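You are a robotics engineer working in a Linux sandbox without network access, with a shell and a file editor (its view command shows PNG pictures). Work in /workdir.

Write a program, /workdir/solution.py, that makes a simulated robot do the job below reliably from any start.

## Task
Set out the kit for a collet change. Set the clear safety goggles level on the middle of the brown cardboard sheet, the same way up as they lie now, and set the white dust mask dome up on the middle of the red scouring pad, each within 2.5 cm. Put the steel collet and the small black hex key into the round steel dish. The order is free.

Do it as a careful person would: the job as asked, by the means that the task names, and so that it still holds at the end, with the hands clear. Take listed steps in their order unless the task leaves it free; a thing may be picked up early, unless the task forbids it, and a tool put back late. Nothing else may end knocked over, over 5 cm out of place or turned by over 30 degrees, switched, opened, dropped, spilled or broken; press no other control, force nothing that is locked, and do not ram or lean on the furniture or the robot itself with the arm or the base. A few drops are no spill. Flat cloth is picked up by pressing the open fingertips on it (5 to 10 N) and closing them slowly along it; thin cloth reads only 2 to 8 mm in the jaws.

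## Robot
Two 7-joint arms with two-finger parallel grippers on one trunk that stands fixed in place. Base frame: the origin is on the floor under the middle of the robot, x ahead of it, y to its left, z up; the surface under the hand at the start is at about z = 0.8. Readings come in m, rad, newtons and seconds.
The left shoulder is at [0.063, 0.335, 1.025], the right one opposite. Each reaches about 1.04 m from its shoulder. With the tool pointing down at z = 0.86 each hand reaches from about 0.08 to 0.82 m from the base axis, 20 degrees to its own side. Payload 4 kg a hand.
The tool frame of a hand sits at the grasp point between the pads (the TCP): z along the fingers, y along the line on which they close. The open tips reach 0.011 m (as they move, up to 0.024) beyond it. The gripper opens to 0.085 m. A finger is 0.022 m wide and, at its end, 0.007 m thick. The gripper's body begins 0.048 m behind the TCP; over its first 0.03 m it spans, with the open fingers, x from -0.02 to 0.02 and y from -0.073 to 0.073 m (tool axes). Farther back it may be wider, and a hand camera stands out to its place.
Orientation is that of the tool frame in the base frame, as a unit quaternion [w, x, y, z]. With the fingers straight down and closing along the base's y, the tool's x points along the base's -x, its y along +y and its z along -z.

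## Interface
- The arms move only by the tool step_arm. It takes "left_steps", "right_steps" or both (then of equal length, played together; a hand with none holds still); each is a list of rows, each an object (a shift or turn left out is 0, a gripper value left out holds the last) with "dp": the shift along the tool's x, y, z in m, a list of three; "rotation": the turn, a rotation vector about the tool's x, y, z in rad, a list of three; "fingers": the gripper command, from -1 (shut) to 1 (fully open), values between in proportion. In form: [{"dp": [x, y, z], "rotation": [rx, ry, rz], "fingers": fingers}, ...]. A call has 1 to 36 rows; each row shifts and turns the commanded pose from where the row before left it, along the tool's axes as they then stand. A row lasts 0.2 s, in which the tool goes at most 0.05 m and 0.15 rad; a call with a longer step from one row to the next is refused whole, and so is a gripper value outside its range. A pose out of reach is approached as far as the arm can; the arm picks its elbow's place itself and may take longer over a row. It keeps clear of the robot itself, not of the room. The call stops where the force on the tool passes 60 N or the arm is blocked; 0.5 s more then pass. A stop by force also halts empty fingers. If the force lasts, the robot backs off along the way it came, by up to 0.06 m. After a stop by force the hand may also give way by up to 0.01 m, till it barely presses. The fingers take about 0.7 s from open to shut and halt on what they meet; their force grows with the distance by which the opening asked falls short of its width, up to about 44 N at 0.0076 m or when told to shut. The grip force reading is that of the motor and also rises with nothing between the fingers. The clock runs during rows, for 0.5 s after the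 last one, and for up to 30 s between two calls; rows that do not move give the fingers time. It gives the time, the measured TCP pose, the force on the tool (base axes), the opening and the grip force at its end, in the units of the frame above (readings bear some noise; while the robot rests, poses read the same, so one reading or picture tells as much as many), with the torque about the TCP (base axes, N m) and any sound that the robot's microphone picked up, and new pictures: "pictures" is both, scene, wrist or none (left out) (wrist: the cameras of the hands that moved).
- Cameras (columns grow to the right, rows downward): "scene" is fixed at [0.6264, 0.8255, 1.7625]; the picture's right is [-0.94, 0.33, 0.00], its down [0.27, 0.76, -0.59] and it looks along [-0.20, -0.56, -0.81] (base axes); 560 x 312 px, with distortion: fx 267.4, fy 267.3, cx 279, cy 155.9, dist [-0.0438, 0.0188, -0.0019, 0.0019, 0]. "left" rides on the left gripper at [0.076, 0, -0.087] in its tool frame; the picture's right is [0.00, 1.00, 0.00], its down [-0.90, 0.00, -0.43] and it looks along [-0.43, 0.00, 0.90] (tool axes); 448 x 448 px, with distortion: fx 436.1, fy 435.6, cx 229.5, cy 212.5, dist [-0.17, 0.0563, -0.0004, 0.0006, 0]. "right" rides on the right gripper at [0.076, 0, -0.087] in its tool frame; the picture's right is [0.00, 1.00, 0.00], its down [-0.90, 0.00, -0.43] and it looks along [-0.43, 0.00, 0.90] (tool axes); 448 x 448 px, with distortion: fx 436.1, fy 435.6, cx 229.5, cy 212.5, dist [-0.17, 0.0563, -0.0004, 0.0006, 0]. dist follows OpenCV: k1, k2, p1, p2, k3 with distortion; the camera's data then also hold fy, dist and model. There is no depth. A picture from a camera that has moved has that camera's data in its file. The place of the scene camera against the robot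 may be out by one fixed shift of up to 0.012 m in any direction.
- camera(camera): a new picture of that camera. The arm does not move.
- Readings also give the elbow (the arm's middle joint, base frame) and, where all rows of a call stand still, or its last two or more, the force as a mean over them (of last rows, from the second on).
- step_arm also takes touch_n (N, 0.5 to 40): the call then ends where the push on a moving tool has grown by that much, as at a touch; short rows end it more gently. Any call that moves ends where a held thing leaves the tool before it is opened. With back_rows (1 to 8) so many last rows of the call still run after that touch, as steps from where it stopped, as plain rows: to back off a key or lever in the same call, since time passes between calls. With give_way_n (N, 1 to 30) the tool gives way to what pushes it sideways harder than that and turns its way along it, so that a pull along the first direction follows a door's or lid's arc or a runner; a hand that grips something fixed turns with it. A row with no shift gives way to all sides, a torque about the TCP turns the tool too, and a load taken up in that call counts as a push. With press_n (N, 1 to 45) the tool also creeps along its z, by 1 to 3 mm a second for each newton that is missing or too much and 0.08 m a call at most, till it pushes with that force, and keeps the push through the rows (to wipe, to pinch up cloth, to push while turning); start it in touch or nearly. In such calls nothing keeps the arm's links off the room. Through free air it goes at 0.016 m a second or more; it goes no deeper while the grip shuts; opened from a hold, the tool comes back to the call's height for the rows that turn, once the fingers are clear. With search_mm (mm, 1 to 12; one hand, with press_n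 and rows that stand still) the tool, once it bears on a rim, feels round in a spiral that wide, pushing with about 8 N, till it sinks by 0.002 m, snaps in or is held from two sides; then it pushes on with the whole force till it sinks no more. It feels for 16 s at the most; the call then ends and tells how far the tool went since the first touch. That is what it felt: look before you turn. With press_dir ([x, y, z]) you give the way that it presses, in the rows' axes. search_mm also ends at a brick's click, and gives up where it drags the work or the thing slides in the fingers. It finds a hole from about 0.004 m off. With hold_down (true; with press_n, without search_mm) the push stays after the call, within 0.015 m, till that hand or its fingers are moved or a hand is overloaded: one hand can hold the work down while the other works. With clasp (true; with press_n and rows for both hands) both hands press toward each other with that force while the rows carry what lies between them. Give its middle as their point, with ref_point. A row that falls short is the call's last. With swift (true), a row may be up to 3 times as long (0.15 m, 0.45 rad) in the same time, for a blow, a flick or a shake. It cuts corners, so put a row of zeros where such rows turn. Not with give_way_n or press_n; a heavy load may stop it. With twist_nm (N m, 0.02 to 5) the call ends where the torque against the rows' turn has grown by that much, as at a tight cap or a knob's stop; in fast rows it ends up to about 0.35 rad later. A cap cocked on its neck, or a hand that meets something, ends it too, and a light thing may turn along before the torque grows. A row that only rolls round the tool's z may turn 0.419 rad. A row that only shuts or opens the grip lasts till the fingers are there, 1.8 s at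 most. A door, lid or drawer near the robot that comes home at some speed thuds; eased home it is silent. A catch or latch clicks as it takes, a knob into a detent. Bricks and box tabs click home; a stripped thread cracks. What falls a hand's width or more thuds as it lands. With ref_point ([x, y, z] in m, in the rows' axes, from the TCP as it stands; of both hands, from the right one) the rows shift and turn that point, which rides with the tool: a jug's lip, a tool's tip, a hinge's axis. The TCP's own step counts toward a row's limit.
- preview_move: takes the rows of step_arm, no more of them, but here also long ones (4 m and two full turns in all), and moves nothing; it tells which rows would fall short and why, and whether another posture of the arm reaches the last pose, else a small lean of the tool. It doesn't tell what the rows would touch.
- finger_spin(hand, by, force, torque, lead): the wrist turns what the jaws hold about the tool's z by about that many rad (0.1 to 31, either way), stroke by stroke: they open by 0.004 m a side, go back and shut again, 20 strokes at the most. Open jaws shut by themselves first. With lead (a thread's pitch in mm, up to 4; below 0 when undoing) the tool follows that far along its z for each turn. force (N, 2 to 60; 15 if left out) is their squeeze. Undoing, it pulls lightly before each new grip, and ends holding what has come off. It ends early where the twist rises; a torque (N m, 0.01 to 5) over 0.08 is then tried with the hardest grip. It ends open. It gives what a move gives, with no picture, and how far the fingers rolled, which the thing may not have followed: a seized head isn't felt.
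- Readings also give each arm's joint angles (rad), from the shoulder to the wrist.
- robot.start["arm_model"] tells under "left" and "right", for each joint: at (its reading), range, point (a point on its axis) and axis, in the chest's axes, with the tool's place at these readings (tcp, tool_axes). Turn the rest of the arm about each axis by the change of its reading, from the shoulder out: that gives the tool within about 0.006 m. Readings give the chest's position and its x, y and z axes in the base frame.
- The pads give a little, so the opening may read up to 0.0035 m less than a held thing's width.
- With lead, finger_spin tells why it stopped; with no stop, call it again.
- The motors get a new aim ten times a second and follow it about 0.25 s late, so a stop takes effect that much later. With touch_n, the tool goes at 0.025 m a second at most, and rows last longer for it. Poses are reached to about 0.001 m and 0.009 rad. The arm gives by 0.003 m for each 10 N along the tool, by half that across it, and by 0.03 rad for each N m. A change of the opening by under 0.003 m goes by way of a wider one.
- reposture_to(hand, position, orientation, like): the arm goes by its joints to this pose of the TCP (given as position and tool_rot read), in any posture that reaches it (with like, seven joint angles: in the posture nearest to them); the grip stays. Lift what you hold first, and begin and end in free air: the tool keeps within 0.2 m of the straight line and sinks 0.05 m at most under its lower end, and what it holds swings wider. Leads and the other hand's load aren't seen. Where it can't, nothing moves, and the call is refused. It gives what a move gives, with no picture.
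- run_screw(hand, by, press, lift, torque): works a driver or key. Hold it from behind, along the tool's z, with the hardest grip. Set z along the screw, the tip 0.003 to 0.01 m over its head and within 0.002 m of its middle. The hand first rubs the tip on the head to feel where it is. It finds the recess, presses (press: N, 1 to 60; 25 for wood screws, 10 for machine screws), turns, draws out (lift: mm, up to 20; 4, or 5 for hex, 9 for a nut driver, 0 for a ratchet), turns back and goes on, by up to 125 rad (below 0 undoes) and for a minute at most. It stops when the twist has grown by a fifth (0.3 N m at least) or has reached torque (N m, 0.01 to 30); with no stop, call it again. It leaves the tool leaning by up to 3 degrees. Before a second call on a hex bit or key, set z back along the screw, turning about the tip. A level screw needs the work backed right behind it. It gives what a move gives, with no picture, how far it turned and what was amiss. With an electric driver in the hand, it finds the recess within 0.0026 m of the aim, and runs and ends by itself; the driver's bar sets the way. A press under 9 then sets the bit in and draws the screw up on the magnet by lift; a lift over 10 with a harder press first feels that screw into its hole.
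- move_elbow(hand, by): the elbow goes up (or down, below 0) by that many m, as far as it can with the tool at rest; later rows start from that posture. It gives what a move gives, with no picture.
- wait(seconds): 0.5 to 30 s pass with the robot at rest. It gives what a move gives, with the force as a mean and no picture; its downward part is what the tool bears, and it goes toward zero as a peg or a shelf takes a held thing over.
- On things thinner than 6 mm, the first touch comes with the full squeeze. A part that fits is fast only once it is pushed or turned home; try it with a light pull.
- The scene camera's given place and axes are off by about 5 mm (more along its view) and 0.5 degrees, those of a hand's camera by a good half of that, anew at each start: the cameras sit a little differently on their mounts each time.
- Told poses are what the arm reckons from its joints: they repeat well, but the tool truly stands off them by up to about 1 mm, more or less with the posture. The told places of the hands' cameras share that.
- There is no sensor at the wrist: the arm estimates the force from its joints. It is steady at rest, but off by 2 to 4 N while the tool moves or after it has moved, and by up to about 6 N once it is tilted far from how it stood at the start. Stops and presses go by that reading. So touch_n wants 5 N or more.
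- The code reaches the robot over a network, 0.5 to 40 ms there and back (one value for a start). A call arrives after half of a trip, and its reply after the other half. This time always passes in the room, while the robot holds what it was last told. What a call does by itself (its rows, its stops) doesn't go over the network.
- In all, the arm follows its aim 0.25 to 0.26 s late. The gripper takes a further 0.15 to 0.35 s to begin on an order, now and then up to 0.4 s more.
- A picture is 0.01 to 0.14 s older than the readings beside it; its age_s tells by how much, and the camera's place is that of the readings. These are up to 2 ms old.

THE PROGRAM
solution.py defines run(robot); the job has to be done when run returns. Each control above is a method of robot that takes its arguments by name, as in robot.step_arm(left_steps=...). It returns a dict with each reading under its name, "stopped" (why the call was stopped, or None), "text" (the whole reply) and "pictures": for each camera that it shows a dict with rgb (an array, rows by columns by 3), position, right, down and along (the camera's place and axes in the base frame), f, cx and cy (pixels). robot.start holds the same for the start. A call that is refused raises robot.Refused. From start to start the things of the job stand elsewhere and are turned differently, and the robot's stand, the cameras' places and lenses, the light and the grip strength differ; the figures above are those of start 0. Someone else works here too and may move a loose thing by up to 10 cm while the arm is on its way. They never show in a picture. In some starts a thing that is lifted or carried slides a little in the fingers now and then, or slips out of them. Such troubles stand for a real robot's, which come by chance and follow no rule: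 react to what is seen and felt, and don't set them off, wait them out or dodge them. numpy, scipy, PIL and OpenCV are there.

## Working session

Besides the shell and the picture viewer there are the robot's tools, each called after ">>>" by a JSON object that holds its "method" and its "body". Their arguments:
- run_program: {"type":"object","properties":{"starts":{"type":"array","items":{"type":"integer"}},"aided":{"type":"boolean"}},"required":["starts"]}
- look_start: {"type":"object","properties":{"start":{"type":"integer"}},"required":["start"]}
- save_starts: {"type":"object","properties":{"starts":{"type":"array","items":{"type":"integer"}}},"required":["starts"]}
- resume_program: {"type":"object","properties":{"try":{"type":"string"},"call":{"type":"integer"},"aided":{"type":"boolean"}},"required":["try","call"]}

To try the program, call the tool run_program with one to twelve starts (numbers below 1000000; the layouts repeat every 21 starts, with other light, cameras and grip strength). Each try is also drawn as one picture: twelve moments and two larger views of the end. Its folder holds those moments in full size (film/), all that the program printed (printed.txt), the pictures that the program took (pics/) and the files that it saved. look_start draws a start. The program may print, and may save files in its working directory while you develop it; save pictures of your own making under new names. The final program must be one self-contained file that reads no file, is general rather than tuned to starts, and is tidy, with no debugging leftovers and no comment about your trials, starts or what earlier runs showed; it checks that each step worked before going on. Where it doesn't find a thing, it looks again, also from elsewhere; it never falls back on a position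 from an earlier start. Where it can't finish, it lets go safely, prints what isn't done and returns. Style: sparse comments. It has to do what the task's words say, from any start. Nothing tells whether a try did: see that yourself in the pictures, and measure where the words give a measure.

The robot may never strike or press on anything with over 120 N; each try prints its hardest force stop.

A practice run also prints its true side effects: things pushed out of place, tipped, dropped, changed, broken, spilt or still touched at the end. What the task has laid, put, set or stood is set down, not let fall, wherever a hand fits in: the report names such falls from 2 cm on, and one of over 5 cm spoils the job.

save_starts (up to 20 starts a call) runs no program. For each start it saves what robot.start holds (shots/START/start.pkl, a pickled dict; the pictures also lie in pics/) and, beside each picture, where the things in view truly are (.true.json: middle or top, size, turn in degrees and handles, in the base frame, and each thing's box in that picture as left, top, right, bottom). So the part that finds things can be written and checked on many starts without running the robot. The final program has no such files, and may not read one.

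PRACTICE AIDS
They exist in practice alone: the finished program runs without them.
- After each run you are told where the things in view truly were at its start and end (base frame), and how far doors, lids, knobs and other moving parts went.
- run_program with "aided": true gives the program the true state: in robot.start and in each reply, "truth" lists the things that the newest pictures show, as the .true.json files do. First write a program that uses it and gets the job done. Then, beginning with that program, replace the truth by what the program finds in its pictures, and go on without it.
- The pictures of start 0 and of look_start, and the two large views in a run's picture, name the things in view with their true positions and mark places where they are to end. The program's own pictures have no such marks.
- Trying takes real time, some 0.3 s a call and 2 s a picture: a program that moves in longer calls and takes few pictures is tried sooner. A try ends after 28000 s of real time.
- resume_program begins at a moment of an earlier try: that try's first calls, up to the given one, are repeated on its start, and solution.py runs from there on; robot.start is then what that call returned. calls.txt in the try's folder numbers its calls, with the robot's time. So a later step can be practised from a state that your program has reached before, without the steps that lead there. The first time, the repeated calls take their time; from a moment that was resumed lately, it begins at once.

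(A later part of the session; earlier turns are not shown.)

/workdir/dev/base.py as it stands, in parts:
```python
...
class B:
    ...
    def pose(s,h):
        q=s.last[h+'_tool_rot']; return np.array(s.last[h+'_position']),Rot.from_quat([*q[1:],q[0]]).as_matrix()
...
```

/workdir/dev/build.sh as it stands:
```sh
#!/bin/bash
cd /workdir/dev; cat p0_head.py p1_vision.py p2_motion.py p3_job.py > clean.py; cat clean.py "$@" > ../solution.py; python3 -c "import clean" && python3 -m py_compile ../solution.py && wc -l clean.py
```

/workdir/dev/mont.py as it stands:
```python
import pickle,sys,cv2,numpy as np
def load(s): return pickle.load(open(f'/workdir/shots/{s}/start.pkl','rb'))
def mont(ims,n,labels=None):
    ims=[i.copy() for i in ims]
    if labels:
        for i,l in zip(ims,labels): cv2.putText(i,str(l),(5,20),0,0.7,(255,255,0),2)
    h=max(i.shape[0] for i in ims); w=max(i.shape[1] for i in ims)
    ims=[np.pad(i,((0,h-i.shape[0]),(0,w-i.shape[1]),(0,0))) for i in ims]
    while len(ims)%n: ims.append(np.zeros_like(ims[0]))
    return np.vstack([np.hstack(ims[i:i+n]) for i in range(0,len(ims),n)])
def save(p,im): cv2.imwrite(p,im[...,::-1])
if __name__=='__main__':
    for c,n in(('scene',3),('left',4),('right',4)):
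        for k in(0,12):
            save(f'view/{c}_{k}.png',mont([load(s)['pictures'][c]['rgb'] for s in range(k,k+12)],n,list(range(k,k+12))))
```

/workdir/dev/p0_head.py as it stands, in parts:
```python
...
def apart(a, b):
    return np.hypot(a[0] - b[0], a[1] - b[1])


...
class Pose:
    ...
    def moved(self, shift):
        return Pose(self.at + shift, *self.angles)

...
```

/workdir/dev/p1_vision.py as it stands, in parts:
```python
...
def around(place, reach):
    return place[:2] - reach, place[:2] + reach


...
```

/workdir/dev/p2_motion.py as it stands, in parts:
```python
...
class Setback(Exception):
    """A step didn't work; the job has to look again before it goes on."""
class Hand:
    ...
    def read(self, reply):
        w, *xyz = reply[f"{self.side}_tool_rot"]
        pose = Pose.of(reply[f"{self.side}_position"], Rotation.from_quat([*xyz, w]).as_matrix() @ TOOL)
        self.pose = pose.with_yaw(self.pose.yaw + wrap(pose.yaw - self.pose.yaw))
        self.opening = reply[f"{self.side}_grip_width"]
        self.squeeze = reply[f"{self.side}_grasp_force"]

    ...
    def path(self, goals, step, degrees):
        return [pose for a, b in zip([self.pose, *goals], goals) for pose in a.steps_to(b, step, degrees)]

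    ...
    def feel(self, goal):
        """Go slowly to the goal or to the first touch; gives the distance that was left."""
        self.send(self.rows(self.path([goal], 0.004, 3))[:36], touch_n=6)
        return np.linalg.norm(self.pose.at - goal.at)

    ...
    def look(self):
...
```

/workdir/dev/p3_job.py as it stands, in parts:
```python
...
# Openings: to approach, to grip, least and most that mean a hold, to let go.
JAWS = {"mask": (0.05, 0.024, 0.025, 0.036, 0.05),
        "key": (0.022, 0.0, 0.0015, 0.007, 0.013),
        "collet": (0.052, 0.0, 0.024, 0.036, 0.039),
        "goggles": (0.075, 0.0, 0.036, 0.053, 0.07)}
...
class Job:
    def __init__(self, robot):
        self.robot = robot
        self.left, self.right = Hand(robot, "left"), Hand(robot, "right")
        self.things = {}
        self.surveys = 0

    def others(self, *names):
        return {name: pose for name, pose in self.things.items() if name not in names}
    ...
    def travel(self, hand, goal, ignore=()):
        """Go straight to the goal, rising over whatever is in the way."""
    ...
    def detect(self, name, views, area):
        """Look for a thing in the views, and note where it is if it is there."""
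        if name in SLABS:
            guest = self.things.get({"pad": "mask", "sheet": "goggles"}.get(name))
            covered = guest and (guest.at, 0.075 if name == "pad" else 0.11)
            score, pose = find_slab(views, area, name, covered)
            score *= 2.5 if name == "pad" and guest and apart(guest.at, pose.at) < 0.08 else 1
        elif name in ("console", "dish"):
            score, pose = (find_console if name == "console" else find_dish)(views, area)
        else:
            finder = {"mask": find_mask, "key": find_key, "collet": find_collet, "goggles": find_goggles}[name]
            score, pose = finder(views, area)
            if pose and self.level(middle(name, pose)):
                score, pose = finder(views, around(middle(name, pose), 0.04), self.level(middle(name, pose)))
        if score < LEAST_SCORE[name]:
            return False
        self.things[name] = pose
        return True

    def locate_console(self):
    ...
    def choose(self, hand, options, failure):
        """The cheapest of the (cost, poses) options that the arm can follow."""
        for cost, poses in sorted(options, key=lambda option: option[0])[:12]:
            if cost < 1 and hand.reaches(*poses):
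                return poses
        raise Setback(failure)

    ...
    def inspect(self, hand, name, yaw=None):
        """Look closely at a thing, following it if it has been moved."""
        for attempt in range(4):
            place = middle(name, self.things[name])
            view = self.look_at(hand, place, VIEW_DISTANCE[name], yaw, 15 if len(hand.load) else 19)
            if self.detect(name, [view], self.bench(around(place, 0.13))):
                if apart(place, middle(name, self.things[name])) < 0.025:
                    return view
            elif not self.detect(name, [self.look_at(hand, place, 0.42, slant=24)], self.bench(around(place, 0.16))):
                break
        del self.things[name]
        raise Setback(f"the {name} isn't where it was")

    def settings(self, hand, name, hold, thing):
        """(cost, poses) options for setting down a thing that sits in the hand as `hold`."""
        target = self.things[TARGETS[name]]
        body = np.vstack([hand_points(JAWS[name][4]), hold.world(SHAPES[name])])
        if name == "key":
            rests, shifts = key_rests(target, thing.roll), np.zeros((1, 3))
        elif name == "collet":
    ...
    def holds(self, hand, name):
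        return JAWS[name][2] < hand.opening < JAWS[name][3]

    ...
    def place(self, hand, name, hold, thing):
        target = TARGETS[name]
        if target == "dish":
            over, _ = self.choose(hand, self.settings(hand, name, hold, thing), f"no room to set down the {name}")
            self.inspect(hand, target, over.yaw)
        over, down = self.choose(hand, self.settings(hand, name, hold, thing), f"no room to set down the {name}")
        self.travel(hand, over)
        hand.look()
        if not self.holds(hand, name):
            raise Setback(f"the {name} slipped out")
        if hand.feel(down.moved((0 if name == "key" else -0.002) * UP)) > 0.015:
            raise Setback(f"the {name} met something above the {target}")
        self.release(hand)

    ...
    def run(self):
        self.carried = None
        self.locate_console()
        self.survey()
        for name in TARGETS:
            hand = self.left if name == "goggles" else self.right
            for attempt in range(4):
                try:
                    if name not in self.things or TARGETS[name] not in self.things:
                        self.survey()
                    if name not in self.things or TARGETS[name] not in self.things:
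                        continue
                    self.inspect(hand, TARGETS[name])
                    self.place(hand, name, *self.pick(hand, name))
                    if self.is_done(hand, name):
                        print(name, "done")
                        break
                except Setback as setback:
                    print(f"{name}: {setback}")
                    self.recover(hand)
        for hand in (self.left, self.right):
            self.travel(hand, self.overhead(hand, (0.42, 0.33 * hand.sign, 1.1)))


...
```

```bash
cd /workdir; cat runs/008_start0/log.txt | cut -c1-190
```

```text
1 t1 r locate_console 2 [ 0.4197 -0.3299  1.1199] [0. 0. 0.] w 0.0853 0.0 F [-0.4, 0.5, 0.3] q3,7 -1.522 2.649  
2 pic#0 locate_console>look
    find_console console 0.87 (([ 0.687, -0.285,  0.8  ]), ([0., 0., 0.])) ERR [ 0.9 -0.1] 
3 t4 r survey>travel 6 [ 0.4366 -0.4354  1.1199] [-10.  -5.   0.] w 0.0853 0.1 F [-1.3, 1.5, 0.0] q3,7 -1.393 2.712  
4 pic#1 survey>look
5 t5 l survey>travel 5 [0.4371 0.1356 1.1196] [-0. -5. -0.] w 0.0853 0.1 F [-1.6, 0.1, 0.5] q3,7 -0.133 2.658  
6 pic#2 survey>look
7 t8 l survey>travel 9 [0.4362 0.3746 1.1215] [ 1. -5.  0.] w 0.0853 0.2 F [-0.6, 0.6, -0.5] q3,7 -0.686 3.06  
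8 pic#3 survey>look
9 t11 l survey>travel 9 [0.4373 0.5954 1.1201] [29. -5.  0.] w 0.0853 0.1 F [-1.6, 0.0, -0.7] q3,7 -0.56 3.051  
10 pic#4 survey>look
11 t13 r survey>travel 7 [ 0.4374 -0.2649  1.1196] [-0. -5. -0.] w 0.0853 0.1 F [0.1, 0.2, 0.6] q3,7 -1.354 2.485  
12 pic#5 survey>look
13 t16 r survey>travel 8 [ 0.4368 -0.0844  1.1211] [-0. -5.  0.] w 0.0853 0.2 F [-0.8, 1.2, -0.1] q3,7 -1.183 2.147  
14 pic#6 survey>look
    find_dish dish 0.90 (([ 0.609, -0.375,  0.8  ]), ([0., 0., 0.])) ERR [-4.1  2. ] 
    find_mask mask 0.92 (([ 0.442, -0.125,  0.8  ]), ([0., 0., 0.])) ERR [-1.1  0.1] 
    find_goggles goggles 1.00 (([0.489, 0.18 , 0.8  ]), ([355.,   0.,   0.])) ERR [-1.5 -2.3] -0.4
    find_slab pad 0.85 (([0.519, 0.013, 0.8  ]), ([170.,   0.,   0.])) ERR [-2.5 -0.3] 
    find_slab sheet 0.89 (([0.515, 0.557, 0.8  ]), ([168.,   0.,   0.])) ERR [-1.4 -0.7] 
    find_slab brush 0.77 (([ 0.491, -0.442,  0.8  ]), ([92.,  0.,  0.])) ERR [-4.1  2. ] 
    find_collet collet 0.91 (([ 0.627, -0.112,  0.8  ]), ([0., 0., 0.])) ERR [-2.3 -0.1] 
    find_key key 0.98 (([ 0.424, -0.219,  0.802]), ([3., 0., 0.])) ERR [-1.6  0.2] 0.0
    choose ree place to look from cost 0.00 [0.491 0.013 1.016] [0. 0. 0.]
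16 t30 r inspect>look_at>travel 7 [0.4916 0.0129 1.0154] [0. 0. 0.] w 0.0853 0.1 F [-0.7, 1.0, 0.8] q3,7 -1.061 2.035  
17 pic#7 inspect>look_at>look
    find_slab pad 0.84 (([0.52 , 0.013, 0.8  ]), ([170.,   0.,   0.])) ERR [-2.5  0.2] 
    choose room to grasp the mask cost 0.00 [ 0.442 -0.125  0.881] [0. 0. 0.]
    choose ree place to look from cost 0.00 [ 0.44  -0.125  0.97 ] [0. 0. 0.]
20 t33 r pick>inspect>look_at>travel 7 [ 0.4406 -0.1251  0.9713] [ 0. -0. -0.] w 0.0853 0.1 F [-0.2, 0.3, 1.5] q3,7 -1.19 2.066  
21 pic#8 pick>inspect>look_at>look
    find_mask mask 0.90 (([ 0.442, -0.125,  0.8  ]), ([0., 0., 0.])) ERR [-1.1  0.1] 
    choose room to grasp the mask cost 0.00 [ 0.442 -0.125  0.881] [0. 0. 0.]
23 t35 r pick>grip 1 [ 0.4406 -0.1254  0.9713] [ 0. -0. -0.] w 0.0504 0.0 F [-0.9, 0.4, 0.4] q3,7 -1.19 2.066  
24 t36 r pick>travel 4 [ 0.4426 -0.1253  0.9097] [ 0. -0.  0.] w 0.0504 0.0 F [-0.9, 0.7, 0.9] q3,7 -1.117 2.004  
25 t38 r pick>feel 8 [ 0.4426 -0.1254  0.8804] [ 0.  0. -0.] w 0.0504 0.2 F [0.2, 0.0, 0.4] q3,7 -1.072 1.96  
26 t39 r pick>grip 1 [ 0.4424 -0.1254  0.8815] [ 0.  0. -0.] w 0.0281 13.6 F [-0.2, 0.6, 1.8] q3,7 -1.073 1.962  
27 t40 r pick 3 [ 0.4424 -0.1254  0.8983] [0. 0. 0.] w 0.0252 5.1 F [-0.5, 0.1, -0.2] q3,7 -1.098 1.984  
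      TRUE dust mask [0.447, -0.125, 0.832] -> [0.447, -0.125, 0.849] yaw -88.0 tilt 0 [0.817, 0.88]
    choose m to set down the mask cost 0.00 [0.52  0.013 0.891] [ 0.  0. -0.]
29 t43 r place>travel 10 [0.5206 0.0133 0.9052] [ 0.  0. -0.] w 0.0248 5.0 F [0.1, 1.4, -0.4] q3,7 -0.99 2.011  
      TRUE dust mask [0.447, -0.125, 0.849] -> [0.525, 0.013, 0.855] yaw -88.0 tilt 0 [0.823, 0.887]
30 pic#9 place>look
!! mask: the mask slipped out
31 t45 r recover>release>grip 1 [0.5207 0.0131 0.9055] [ 0.  0. -0.] w 0.0504 0.1 F [-0.2, 0.1, 0.3] q3,7 -0.99 2.011  
      TRUE dust mask [0.525, 0.013, 0.855] -> [0.525, 0.013, 0.84] yaw -87.0 tilt 0 [0.809, 0.872]
32 t46 r recover>release 5 [0.5206 0.0135 0.9609] [0. 0. 0.] w 0.0504 0.0 F [-1.4, 0.6, 1.2] q3,7 -1.007 2.058  
33 t48 r recover>release>grip 1 [0.5206 0.0135 0.9609] [ 0.  0. -0.] w 0.0853 0.0 F [-1.6, -0.2, 0.8] q3,7 -1.007 2.058  
    choose ree place to look from cost 0.00 [0.491 0.013 1.016] [0. 0. 0.]
35 t49 r inspect>look_at>travel 4 [0.4904 0.0131 1.0158] [0. 0. 0.] w 0.0853 0.1 F [-0.4, 0.2, -0.4] q3,7 -1.061 2.03  
36 pic#10 inspect>look_at>look
    find_slab pad 0.13 (([0.519, 0.013, 0.8  ]), ([170.,   0.,   0.])) ERR [-3.4 -0. ] 
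    choose ree place to look from cost 0.00 [0.425 0.013 1.097] [0. 0. 0.]
38 t51 r inspect>look_at>travel 5 [0.4257 0.0135 1.0968] [-0. -0.  0.] w 0.0853 0.2 F [-0.2, 1.1, 0.5] q3,7 -1.105 1.976  
39 pic#11 inspect>look_at>look
    find_slab pad 0.13 (([0.518, 0.013, 0.8  ]), ([170.,   0.,   0.])) ERR [-4.2  0.1] 
!! mask: the pad isn't where it was
40 t55 r survey>travel 13 [ 0.4876 -0.3656  1.0713] [-15.  -5.   0.] w 0.0853 0.1 F [-0.9, 0.5, -0.7] q3,7 -1.204 2.494  
41 pic#12 survey>look
42 t59 l survey>travel 14 [0.4882 0.2044 1.0694] [15. -5.  0.] w 0.0853 0.1 F [-1.6, 1.3, -1.0] q3,7 -0.719 2.363  
43 pic#13 survey>look
44 t61 l survey>travel 9 [0.4869 0.4461 1.0692] [24. -5. -0.] w 0.0853 0.0 F [-1.4, 0.4, -0.3] q3,7 -0.632 2.777  
45 pic#14 survey>look
46 t64 l survey>travel 9 [0.4868 0.6647 1.0704] [48. -5. -0.] w 0.0853 0.1 F [-2.7, 1.5, -0.5] q3,7 -0.464 2.819  
47 pic#15 survey>look
48 t66 r survey>travel 7 [ 0.4868 -0.1946  1.069 ] [-15.  -5.  -0.] w 0.0853 0.0 F [0.2, -0.7, -1.0] q3,7 -1.143 2.145  
49 pic#16 survey>look
50 t68 r survey>travel 8 [ 0.4868 -0.0148  1.0704] [-15.  -5.  -0.] w 0.0853 0.1 F [0.3, 1.3, 0.6] q3,7 -1.03 1.89  
51 pic#17 survey>look
    find_dish dish 0.91 (([ 0.612, -0.377,  0.8  ]), ([0., 0., 0.])) ERR [-0.6  0.3] 
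    find_mask mask 0.88 (([0.524, 0.013, 0.8  ]), ([0., 0., 0.])) ERR [2.5 0.6] 
    find_goggles goggles 1.00 (([0.492, 0.181, 0.8  ]), ([355.,   0.,   0.])) ERR [ 0.9 -0.6] 0.3
    find_slab pad 0.16 (([0.52 , 0.013, 0.8  ]), ([170.,   0.,   0.])) ERR [-2.   0.4] 
    find_slab sheet 0.89 (([0.515, 0.557, 0.8  ]), ([168.,   0.,   0.])) ERR [-1.  -0.8] 
    find_slab brush 0.76 (([ 0.491, -0.441,  0.8  ]), ([92.,  0.,  0.])) ERR [-3.7  3.4] 
    find_collet collet 0.89 (([ 0.628, -0.112,  0.8  ]), ([0., 0., 0.])) ERR [-1.3 -0.1] 
    find_key key 0.99 (([ 0.424, -0.219,  0.802]), ([3., 0., 0.])) ERR [-1.6  0.2] 0.0
52 t81 r survey>travel 16 [ 0.4962 -0.4761  1.0983] [-83.  -5.   0.] w 0.0853 0.1 F [0.0, 1.6, -0.7] q3,7 -0.888 1.759  
53 pic#18 survey>look
54 t85 l survey>travel 19 [0.4987 0.0943 1.0989] [70. -5.  0.] w 0.0853 0.0 F [-2.5, 2.0, -2.4] q3,7 -0.543 1.293  
55 pic#19 survey>look
56 t88 l survey>travel 9 [0.497  0.3357 1.0993] [70. -5.  0.] w 0.0853 0.1 F [-1.8, 0.9, -1.3] q3,7 -0.492 1.845  
57 pic#20 survey>look
58 t90 l survey>travel 9 [0.4965 0.5547 1.0995] [92. -5. -0.] w 0.0853 0.1 F [-0.2, 1.8, 0.5] q3,7 -0.325 1.957  
59 pic#21 survey>look
60 t92 r survey>travel 7 [ 0.498  -0.3044  1.0998] [-70.  -5.   0.] w 0.0853 0.1 F [0.0, -0.4, -0.1] q3,7 -0.972 1.583  
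61 pic#22 survey>look
62 t94 r survey>travel 8 [ 0.497  -0.1249  1.0998] [-70.  -5.  -0.] w 0.0853 0.1 F [-0.7, 0.6, -1.1] q3,7 -0.906 1.204  
63 pic#23 survey>look
    find_dish dish 0.93 (([ 0.614, -0.376,  0.8  ]), ([0., 0., 0.])) ERR [1.  1.1] 
    find_mask mask 0.90 (([0.523, 0.011, 0.8  ]), ([0., 0., 0.])) ERR [ 1.5 -1.6] 
    find_goggles goggles 0.99 (([0.496, 0.177, 0.8  ]), ([-3.,  0.,  0.])) ERR [ 5.5 -5.1] 1.6
    find_slab pad 0.13 (([0.522, 0.012, 0.8  ]), ([170.,   0.,   0.])) ERR [-0.4 -0.7] 
    find_slab sheet 0.87 (([0.516, 0.554, 0.8  ]), ([168.,   0.,   0.])) ERR [-0.2 -3.5] 
    find_slab brush 0.72 (([ 0.495, -0.44 ,  0.8  ]), ([92.,  0.,  0.])) ERR [0.2 4. ] 
    find_collet collet 0.93 (([ 0.629, -0.111,  0.8  ]), ([0., 0., 0.])) ERR [0.1 1.1] 
    find_key key 0.99 (([ 0.426, -0.218,  0.802]), ([3., 0., 0.])) ERR [0.4 1.2] 0.0
    choose ree place to look from cost 0.01 [ 0.606 -0.367  0.968] [-45.   0.   0.]
65 t109 r inspect>look_at>travel 11 [ 0.6059 -0.3673  0.9667] [-45.  -1.   0.] w 0.0853 0.1 F [-1.1, 1.3, 0.0] q3,7 -0.916 2.012  
66 pic#24 inspect>look_at>look
    find_dish dish 0.91 (([ 0.612, -0.375,  0.8  ]), ([0., 0., 0.])) ERR [-1.4  1.9] 
    choose  room to grasp the key cost 0.15 [ 0.481 -0.215  0.824] [3. 0. 0.]
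    choose ree place to look from cost 0.02 [ 0.477 -0.215  0.932] [3. 0. 0.]
69 t114 r pick>inspect>look_at>travel 9 [ 0.476  -0.214   0.9321] [ 3.  0. -0.] w 0.0853 0.1 F [-0.2, 0.1, -0.5] q3,7 -1.173 2.269  
70 pic#25 pick>inspect>look_at>look
    find_key key 0.98 (([ 0.424, -0.219,  0.802]), ([3., 0., 0.])) ERR [-1.6 -0.7] 0.0
    choose  room to grasp the key cost 0.13 [ 0.479 -0.217  0.824] [3. 0. 0.]
72 t118 r pick>grip 1 [ 0.4763 -0.2145  0.932 ] [ 3.  0. -0.] w 0.0224 0.2 F [-1.2, -0.1, 0.0] q3,7 -1.175 2.274  
73 t120 r pick>travel 5 [ 0.4786 -0.2165  0.8547] [ 3. -0. -0.] w 0.0224 0.2 F [-0.5, 1.6, 0.6] q3,7 -1.059 2.187  
74 t122 r pick>feel 9 [ 0.478 -0.217  0.824] [3. 0. 0.] w 0.0224 0.1 F [-0.9, 0.2, 0.2] q3,7 -1.012 2.147 stopped in row 9 (right hand): the force on the tool changed by as much as was asked
75 t123 r pick 1 [ 0.4782 -0.217   0.824 ] [3. 0. 0.] w 0.0224 0.1 F [-0.2, 0.2, -0.2] q3,7 -1.012 2.147  
76 t124 r pick>grip 1 [ 0.4788 -0.217   0.8244] [3. 0. 0.] w 0.004 40.3 F [-0.2, 1.4, 0.5] q3,7 -1.012 2.149  
77 t125 r pick 3 [ 0.479  -0.217   0.8424] [3. 0. 0.] w 0.004 40.0 F [0.1, -0.1, -0.2] q3,7 -1.042 2.175  
      TRUE four millimetre hex key [0.474, -0.229, 0.802] -> [0.474, -0.229, 0.82] yaw 3.0 tilt 0 [0.818, 0.823]
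    choose om to set down the key cost 0.27 [ 0.625 -0.37   0.851] [-40.  26.   0.]
    choose ree place to look from cost 0.02 [ 0.616 -0.379  0.974] [-40.   0.   0.]
80 t130 r place>inspect>look_at>travel 15 [ 0.6163 -0.3789  0.973 ] [-40.  -0.  -0.] w 0.004 39.0 F [-0.6, 1.5, 0.7] q3,7 -0.913 2.133  
      TRUE four millimetre hex key [0.474, -0.229, 0.82] -> [0.605, -0.385, 0.95] yaw -40.0 tilt 2 [0.946, 0.954]
81 pic#26 place>inspect>look_at>look
    find_dish dish 0.69 (([ 0.611, -0.376,  0.8  ]), ([0., 0., 0.])) ERR [-1.9  1. ] 
    choose om to set down the key cost 0.25 [ 0.625 -0.371  0.851] [-40.  26.   0.]
83 t132 r place>travel 6 [ 0.625  -0.3717  0.9035] [-41.  27.   0.] w 0.004 40.2 F [0.3, 1.2, 1.9] q3,7 -0.667 1.546  
      TRUE four millimetre hex key [0.605, -0.385, 0.95] -> [0.622, -0.385, 0.881] yaw -40.0 tilt 29 [0.854, 0.907]
84 pic#27 place>look
85 t136 r place>feel 14 [ 0.6249 -0.3708  0.8532] [-40.  26.   0.] w 0.004 39.6 F [0.3, 1.2, 4.8] q3,7 -0.593 1.421  
      TRUE four millimetre hex key [0.622, -0.385, 0.881] -> [0.622, -0.383, 0.83] yaw -40.0 tilt 28 [0.804, 0.856]
86 t137 r place>release>grip 1 [ 0.625  -0.3705  0.8509] [-40.  26.   0.] w 0.0128 0.1 F [0.2, 2.5, 2.0] q3,7 -0.592 1.421  
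      TRUE four millimetre hex key [0.622, -0.383, 0.83] -> [0.622, -0.383, 0.827] yaw -39.0 tilt 24 [0.804, 0.85]
87 t138 r place>release 5 [ 0.6052 -0.3558  0.9004] [-40.  26.   0.] w 0.0128 0.1 F [0.7, 2.2, 0.3] q3,7 -0.658 1.494  
88 t140 r place>release>grip 1 [ 0.6053 -0.3559  0.9004] [-40.  26.   0.] w 0.0853 0.0 F [0.0, 1.1, 0.9] q3,7 -0.658 1.494  
    choose ree place to look from cost 0.00 [ 0.603 -0.368  0.968] [-45.   0.   0.]
90 t142 r is_done>inspect>look_at>travel 6 [ 0.6034 -0.3671  0.9683] [-45.   0.   0.] w 0.0853 0.0 F [-0.3, 0.6, 1.5] q3,7 -0.895 2.018  
91 pic#28 is_done>inspect>look_at>look
    find_dish dish 0.84 (([ 0.612, -0.375,  0.8  ]), ([0., 0., 0.])) ERR [-1.1  1.8] 
    find_leaning_key key 0.96 (([ 0.596, -0.347,  0.806]), ([322.,  25.,   0.])) ERR [ 1.6 -0.8] 1.0
!! key done
    choose ree place to look from cost 0.00 [ 0.603 -0.367  0.968] [-45.   0.   0.]
93 t144 r inspect>look_at>travel 3 [ 0.6036 -0.367   0.9685] [-45.  -0.  -0.] w 0.0853 0.1 F [-0.2, 0.2, 0.2] q3,7 -0.894 2.021  
94 pic#29 inspect>look_at>look
    find_dish dish 0.86 (([ 0.612, -0.375,  0.8  ]), ([0., 0., 0.])) ERR [-0.9  1.7] 
    choose om to grasp the collet cost 0.05 [ 0.629 -0.111  0.847] [0. 0. 0.]
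    choose ree place to look from cost 0.02 [ 0.633 -0.111  0.942] [0. 0. 0.]
97 t150 r pick>inspect>look_at>travel 10 [ 0.6342 -0.111   0.9415] [-0.  0. -0.] w 0.0853 0.1 F [-0.5, 1.3, -0.8] q3,7 -0.955 2.386  
98 pic#30 pick>inspect>look_at>look
    find_collet collet 0.89 (([ 0.627, -0.112,  0.8  ]), ([0., 0., 0.])) ERR [-2.  -0.3] 
    choose om to grasp the collet cost 0.02 [ 0.627 -0.112  0.847] [0. 0. 0.]
100 t154 r pick>grip 1 [ 0.6343 -0.1112  0.9417] [-0.  0. -0.] w 0.0524 0.1 F [0.1, 0.7, -0.3] q3,7 -0.955 2.386  
101 t156 r pick>travel 4 [ 0.6272 -0.1125  0.8772] [ 0. -0. -0.] w 0.0524 0.1 F [0.3, -0.2, -0.1] q3,7 -0.929 2.337  
102 t158 r pick>feel 8 [ 0.6272 -0.1117  0.846 ] [ 0. -0.  0.] w 0.0524 0.1 F [-0.5, 0.8, -0.3] q3,7 -0.934 2.309  
103 t159 r pick>grip 1 [ 0.6278 -0.1117  0.8478] [0. 0. 0.] w 0.032 43.5 F [1.7, 0.5, 3.1] q3,7 -0.937 2.309  
104 t160 r pick 3 [ 0.6271 -0.112   0.8642] [0. 0. 0.] w 0.032 44.2 F [-1.0, 0.7, -2.2] q3,7 -0.944 2.321  
      TRUE steel collet [0.628, -0.112, 0.821] -> [0.628, -0.112, 0.838] yaw 44.0 tilt 0 [0.817, 0.859]
    choose to set down the collet cost 0.05 [ 0.604 -0.381  0.852] [0. 0. 0.]
    choose ree place to look from cost 0.02 [ 0.618 -0.377  0.974] [-15.   0.   0.]
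107 t165 r place>inspect>look_at>travel 18 [ 0.6176 -0.3769  0.9738] [-15.  -0.  -0.] w 0.032 43.5 F [0.1, 1.0, -0.6] q3,7 -0.995 2.527  
      TRUE steel collet [0.628, -0.112, 0.838] -> [0.619, -0.377, 0.947] yaw 29.0 tilt 1 [0.926, 0.969]
108 pic#31 place>inspect>look_at>look
    find_dish dish 0.83 (([ 0.611, -0.376,  0.8  ]), ([0., 0., 0.])) ERR [-1.7  1.3] 
    choose to set down the collet cost 0.04 [ 0.606 -0.381  0.852] [-15.   0.   0.]
110 t168 r place>travel 6 [ 0.6064 -0.3802  0.9041] [-15.  -0.   0.] w 0.032 43.6 F [-0.2, 0.3, -1.4] q3,7 -0.986 2.454  
      TRUE steel collet [0.619, -0.377, 0.948] -> [0.607, -0.38, 0.878] yaw 29.0 tilt 0 [0.857, 0.899]
111 pic#32 place>look
112 t171 r place>feel 14 [ 0.6072 -0.3819  0.8515] [-15.   0.   1.] w 0.032 44.0 F [-0.9, 0.9, 3.8] q3,7 -0.946 2.429  
      TRUE steel collet [0.607, -0.38, 0.878] -> [0.608, -0.382, 0.825] yaw 29.0 tilt 0 [0.804, 0.846]
113 t173 r place>release>grip 1 [ 0.607  -0.382   0.8516] [-15.   0.   1.] w 0.0392 0.0 F [-0.6, 0.4, 1.7] q3,7 -0.946 2.431  
114 t174 r place>release 5 [ 0.6062 -0.3821  0.9053] [-15.   0.   1.] w 0.0392 0.1 F [0.5, 1.2, -0.1] q3,7 -0.983 2.475  
115 t176 r place>release>grip 1 [ 0.6062 -0.3819  0.9045] [-15.   0.   1.] w 0.0853 0.1 F [-0.9, 1.3, 0.6] q3,7 -0.981 2.471  
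    choose ree place to look from cost 0.00 [ 0.6   -0.373  0.968] [-15.   0.   0.]
117 t177 r is_done>inspect>look_at>travel 4 [ 0.5997 -0.3727  0.9687] [-15.   0.  -0.] w 0.0853 0.1 F [-0.3, 0.9, 0.5] q3,7 -1.005 2.494  
118 pic#33 is_done>inspect>look_at>look
    find_dish dish 0.84 (([ 0.611, -0.376,  0.8  ]), ([0., 0., 0.])) ERR [-1.9  1. ] 
    find_collet collet 0.89 (([ 0.608, -0.382,  0.8  ]), ([0., 0., 0.])) ERR [-0.2  0.4] 
    find_collet collet 0.86 (([ 0.606, -0.381,  0.804]), ([0., 0., 0.])) ERR [-1.6  1.1] 
!! collet done
    choose ree place to look from cost 0.00 [0.516 0.49  1.12 ] [90.  0.  0.]
120 t179 l inspect>look_at>travel 4 [0.515  0.4899 1.1199] [90.  0. -0.] w 0.0853 0.1 F [-3.3, 1.4, -0.7] q3,7 -0.335 1.805  
121 pic#34 inspect>look_at>look
    find_slab sheet 0.90 (([0.516, 0.555, 0.8  ]), ([168.,   0.,   0.])) ERR [ 0.4 -2.6] 
    choose m to grasp the goggles cost 0.00 [0.44 0.18 0.86] [87.  0.  0.]
    choose ree place to look from cost 0.00 [0.495 0.155 1.035] [87.  0.  0.]
124 t183 l pick>inspect>look_at>travel 12 [0.4958 0.1551 1.0348] [87. -0. -0.] w 0.0853 0.0 F [-3.0, 1.3, -0.8] q3,7 -0.456 1.082  
125 pic#35 pick>inspect>look_at>look
    find_goggles goggles 0.99 (([0.496, 0.177, 0.8  ]), ([-3.,  0.,  0.])) ERR [ 4.6 -4.8] 2.3
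    choose m to grasp the goggles cost 0.00 [0.439 0.18  0.86 ] [87.  0.  0.]
127 t185 l pick>grip 1 [0.4959 0.1556 1.0351] [87. -0. -0.] w 0.0752 0.1 F [-3.2, 1.2, -1.0] q3,7 -0.456 1.084  
128 t187 l pick>travel 7 [0.4377 0.1801 0.9051] [87.  0.  0.] w 0.0752 0.1 F [-2.5, 0.5, -2.2] q3,7 -0.435 1.019  
129 t190 l pick>feel 12 [0.4393 0.1798 0.86  ] [87.  0.  0.] w 0.0752 0.1 F [-3.2, -0.1, -2.4] q3,7 -0.401 0.977  
130 t192 l pick>grip 1 [0.4394 0.1798 0.8603] [87.  0.  0.] w 0.044 42.9 F [-3.0, 0.5, -2.8] q3,7 -0.4 0.976  
      TRUE safety goggles [0.491, 0.182, 0.837] -> [0.496, 0.176, 0.837] yaw -100.0 tilt 0 [0.799, 0.876]
131 t193 l pick 3 [0.4391 0.1798 0.8782] [87.  0.  0.] w 0.044 43.1 F [-2.7, 0.4, -2.6] q3,7 -0.415 0.993  
      TRUE safety goggles [0.496, 0.176, 0.837] -> [0.496, 0.176, 0.855] yaw -100.0 tilt 0 [0.817, 0.894]
    choose o set down the goggles cost 0.00 [0.46  0.558 0.865] [87.  0.  0.]
133 t198 l place>travel 21 [0.4612 0.5575 0.8783] [87. -0.  0.] w 0.044 42.6 F [-1.2, 1.0, -0.2] q3,7 -0.377 1.908  
      TRUE safety goggles [0.496, 0.176, 0.855] -> [0.518, 0.554, 0.856] yaw -100.0 tilt 0 [0.817, 0.894]
134 pic#36 place>look
135 t199 l place>feel 4 [0.4606 0.5582 0.865 ] [87.  0.  0.] w 0.044 42.8 F [-1.2, 1.0, 2.9] q3,7 -0.37 1.901  
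      TRUE safety goggles [0.518, 0.553, 0.856] -> [0.517, 0.554, 0.842] yaw -100.0 tilt 1 [0.803, 0.881]
136 t201 l place>release>grip 1 [0.46   0.5583 0.8632] [87.  0.  0.] w 0.07 0.1 F [-0.6, 1.2, -0.5] q3,7 -0.368 1.899  
137 t202 l place>release 5 [0.46   0.5583 0.9194] [87.  0.  0.] w 0.07 0.0 F [-2.1, 0.6, -2.4] q3,7 -0.398 1.934  
138 t203 l place>release>grip 1 [0.4601 0.5581 0.9182] [87.  0.  0.] w 0.0848 0.1 F [-2.2, 0.4, -1.9] q3,7 -0.398 1.934  
    choose ree place to look from cost 0.00 [0.516 0.491 1.12 ] [90.  0.  0.]
140 t206 l is_done>inspect>look_at>travel 9 [0.5163 0.4916 1.1211] [90. -0. -0.] w 0.0848 0.1 F [-2.2, 1.1, 0.6] q3,7 -0.426 1.78  
141 pic#37 is_done>inspect>look_at>look
    find_slab sheet 0.65 (([0.516, 0.556, 0.8  ]), ([168.,   0.,   0.])) ERR [ 0.3 -2.2] 
    find_goggles goggles 0.92 (([0.524, 0.551, 0.8  ]), ([353.,   0.,   0.])) ERR [ 7.2 -2.6] 2.6
    find_goggles goggles 0.93 (([0.523, 0.549, 0.805]), ([352.,   0.,   0.])) ERR [ 6.1 -4.8] 2.4
!! goggles done
142 t211 l travel 14 [0.4202 0.3298 1.0999] [-0. -0.  0.] w 0.0848 0.1 F [-2.3, 1.5, 0.0] q3,7 -0.81 3.0  
143 t214 r travel 9 [ 0.4202 -0.3287  1.1004] [-0. -0. -0.] w 0.0853 0.0 F [0.0, 1.3, -0.6] q3,7 -1.398 2.714  
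```

View /workdir/runs/008_start0/film.png

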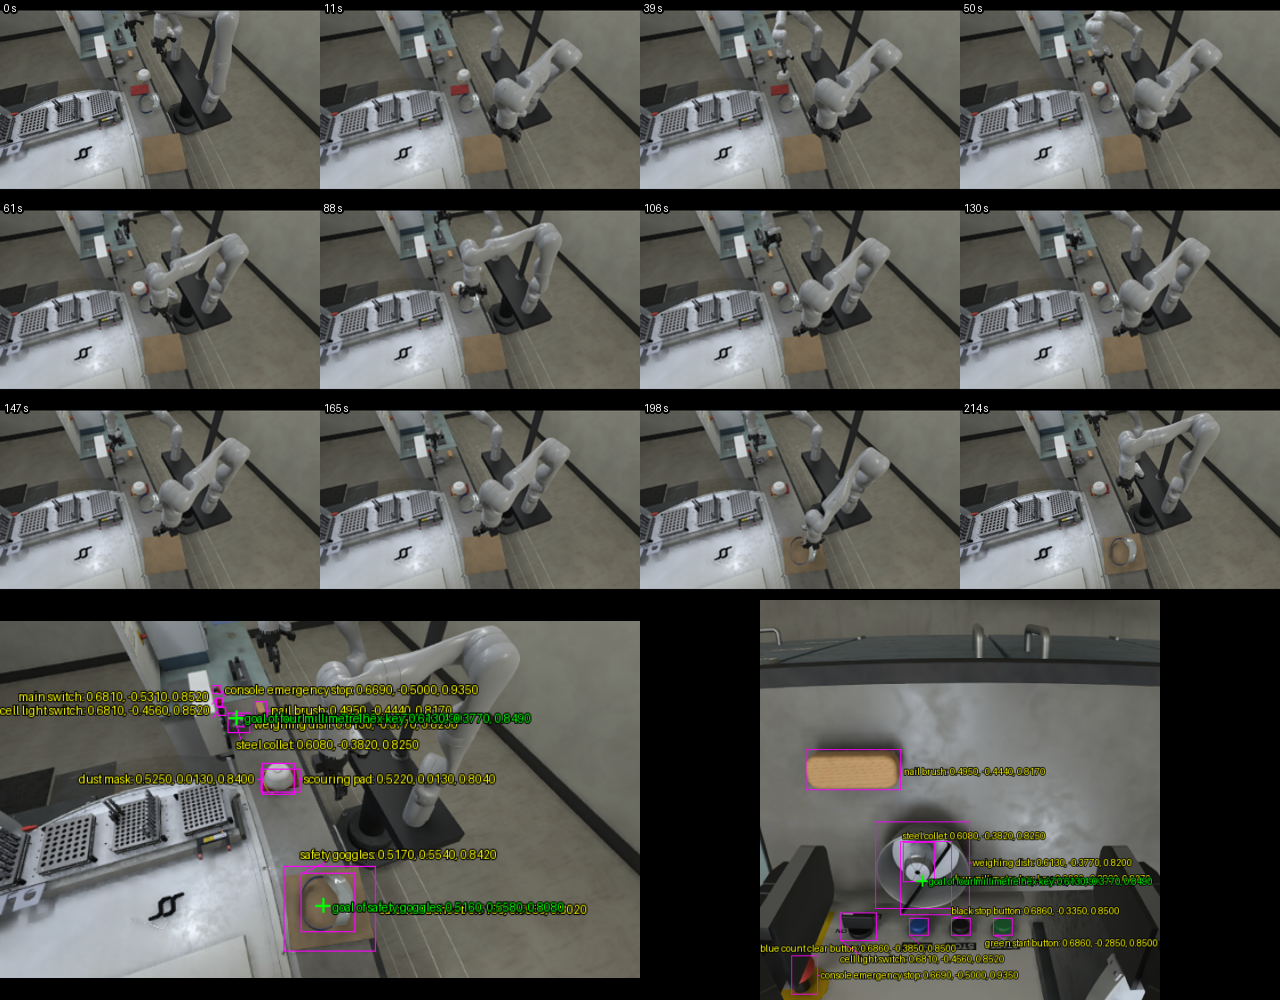

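```bash
cd /workdir/dev; cat > show.py <<'E'
import sys,pickle,glob; sys.path.insert(0,'/workdir/dev')
from mont import *
def shots(r): return pickle.load(open(glob.glob(f'/workdir/runs/{int(r):03d}_*')[0]+'/shots.pkl','rb'))
if __name__=='__main__':
    ims=[];lab=[]
    for a in sys.argv[1:]:
        r,idx=a.split(':'); S=shots(r)
        for i in idx.split(','):
            for j in ([int(i)] if i.lstrip('-').isdigit() else [k for k,s in enumerate(S) if i in s['where']]):
                ims.append(S[j]['pic']['rgb']); lab.append(f'{r}:{j}')
    m=mont(ims,min(len(ims),4 if len(ims)<=16 else 6),lab)
    if m.shape[1]>1500: m=cv2.resize(m,None,fx=1500/m.shape[1],fy=1500/m.shape[1],interpolation=cv2.INTER_AREA)
    save('/workdir/view/a.png',m)
E
python3 show.py 8:9,10,27,32,35,36,37,26
```

```text
(no output)
```

View /workdir/view/a.png

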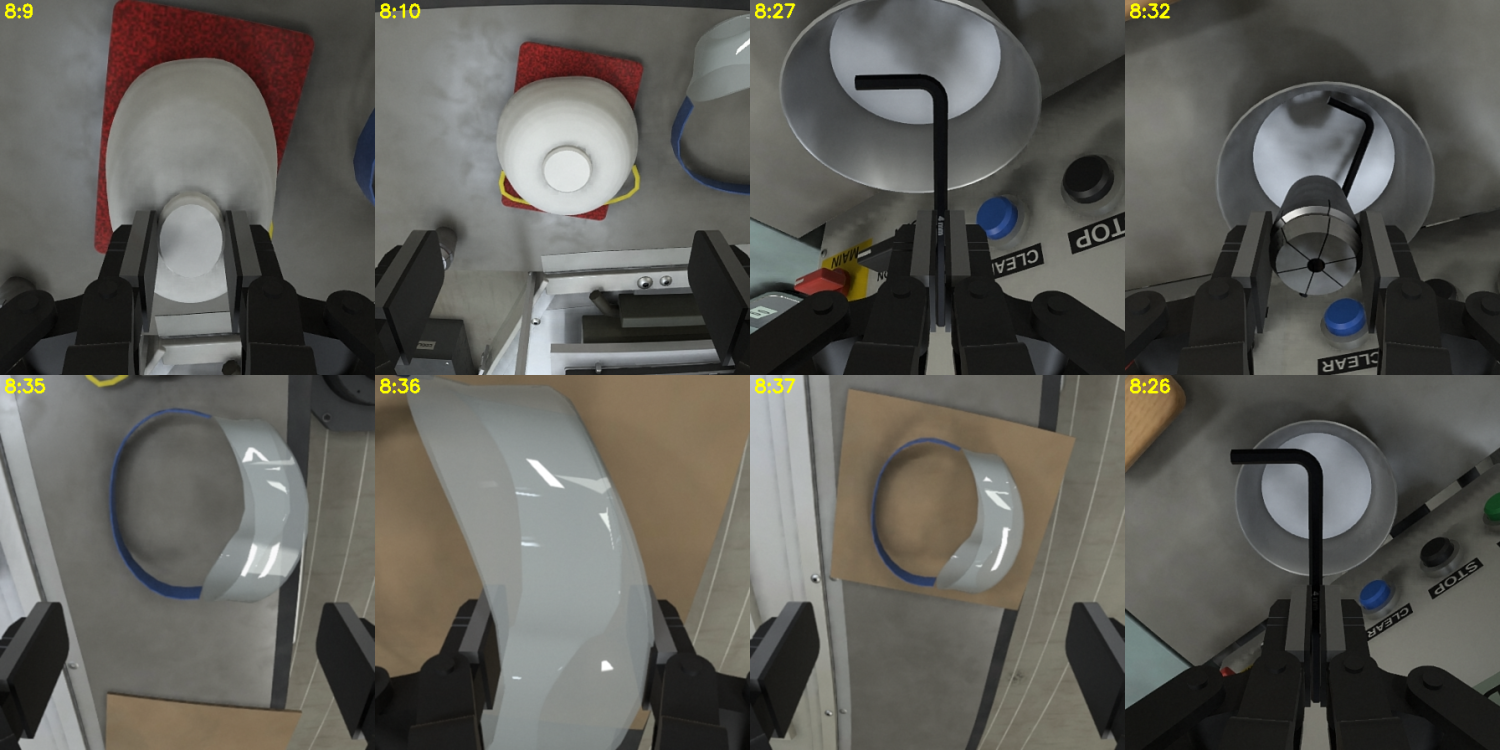

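```bash
cd /workdir/dev; python3 - <<'E'
s=open('p3_job.py').read()
s=s.replace('"mask": (0.05, 0.024, 0.025, 0.036, 0.05)','"mask": (0.05, 0.021, 0.0205, 0.036, 0.05)')
s=s.replace("score *= 2.5 if name == \"pad\" and guest and apart(guest.at, pose.at) < 0.08 else 1","score += 0.44 * bool(name == \"pad\" and guest and apart(guest.at, pose.at) < 0.08)")
s=s.replace("return JAWS[name][2] < hand.opening < JAWS[name][3]","return JAWS[name][2] < hand.opening < JAWS[name][3] and hand.squeeze > 2")
old=s[s.index('        if target == "dish":\n            over, _ ='):s.index('        if hand.feel(down.moved(')]
new='''        for attempt in range(4):
            over, down = self.choose(hand, self.settings(hand, name, hold, thing), f"no room to set down the {name}")
            self.travel(hand, over)
            if not self.holds(hand, name):
                raise Setback(f"the {name} slipped out")
            expected = self.things[target].at
            if target == "sheet":
                break
            if not self.detect(target, [hand.look()], around(expected, 0.03)):
                self.inspect(hand, target, over.yaw)
            shift = self.things[target].at - expected
            if np.linalg.norm(shift) < 0.005:
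                down = down.moved(shift)
                break
        else:
            raise Setback(f"the {target} keeps moving")
'''
s=s.replace(old,new)
s=s.replace('guest = self.things.get({"pad": "mask", "sheet": "goggles"}.get(name))','guest = self.things.get({"pad": "mask", "sheet": "goggles"}.get(name))\n            if name == "pad" and self.carried:\n                guest = self.right.pose @ self.carried[1]')
s=s.replace("        self.surveys = 0\n","        self.surveys = 0\n        self.carried = None\n").replace("        self.carried = None\n        self.locate_console()","        self.locate_console()")
open('p3_job.py','w').write(s)
E
./build.sh harness.py
```

```text
889 clean.py
```

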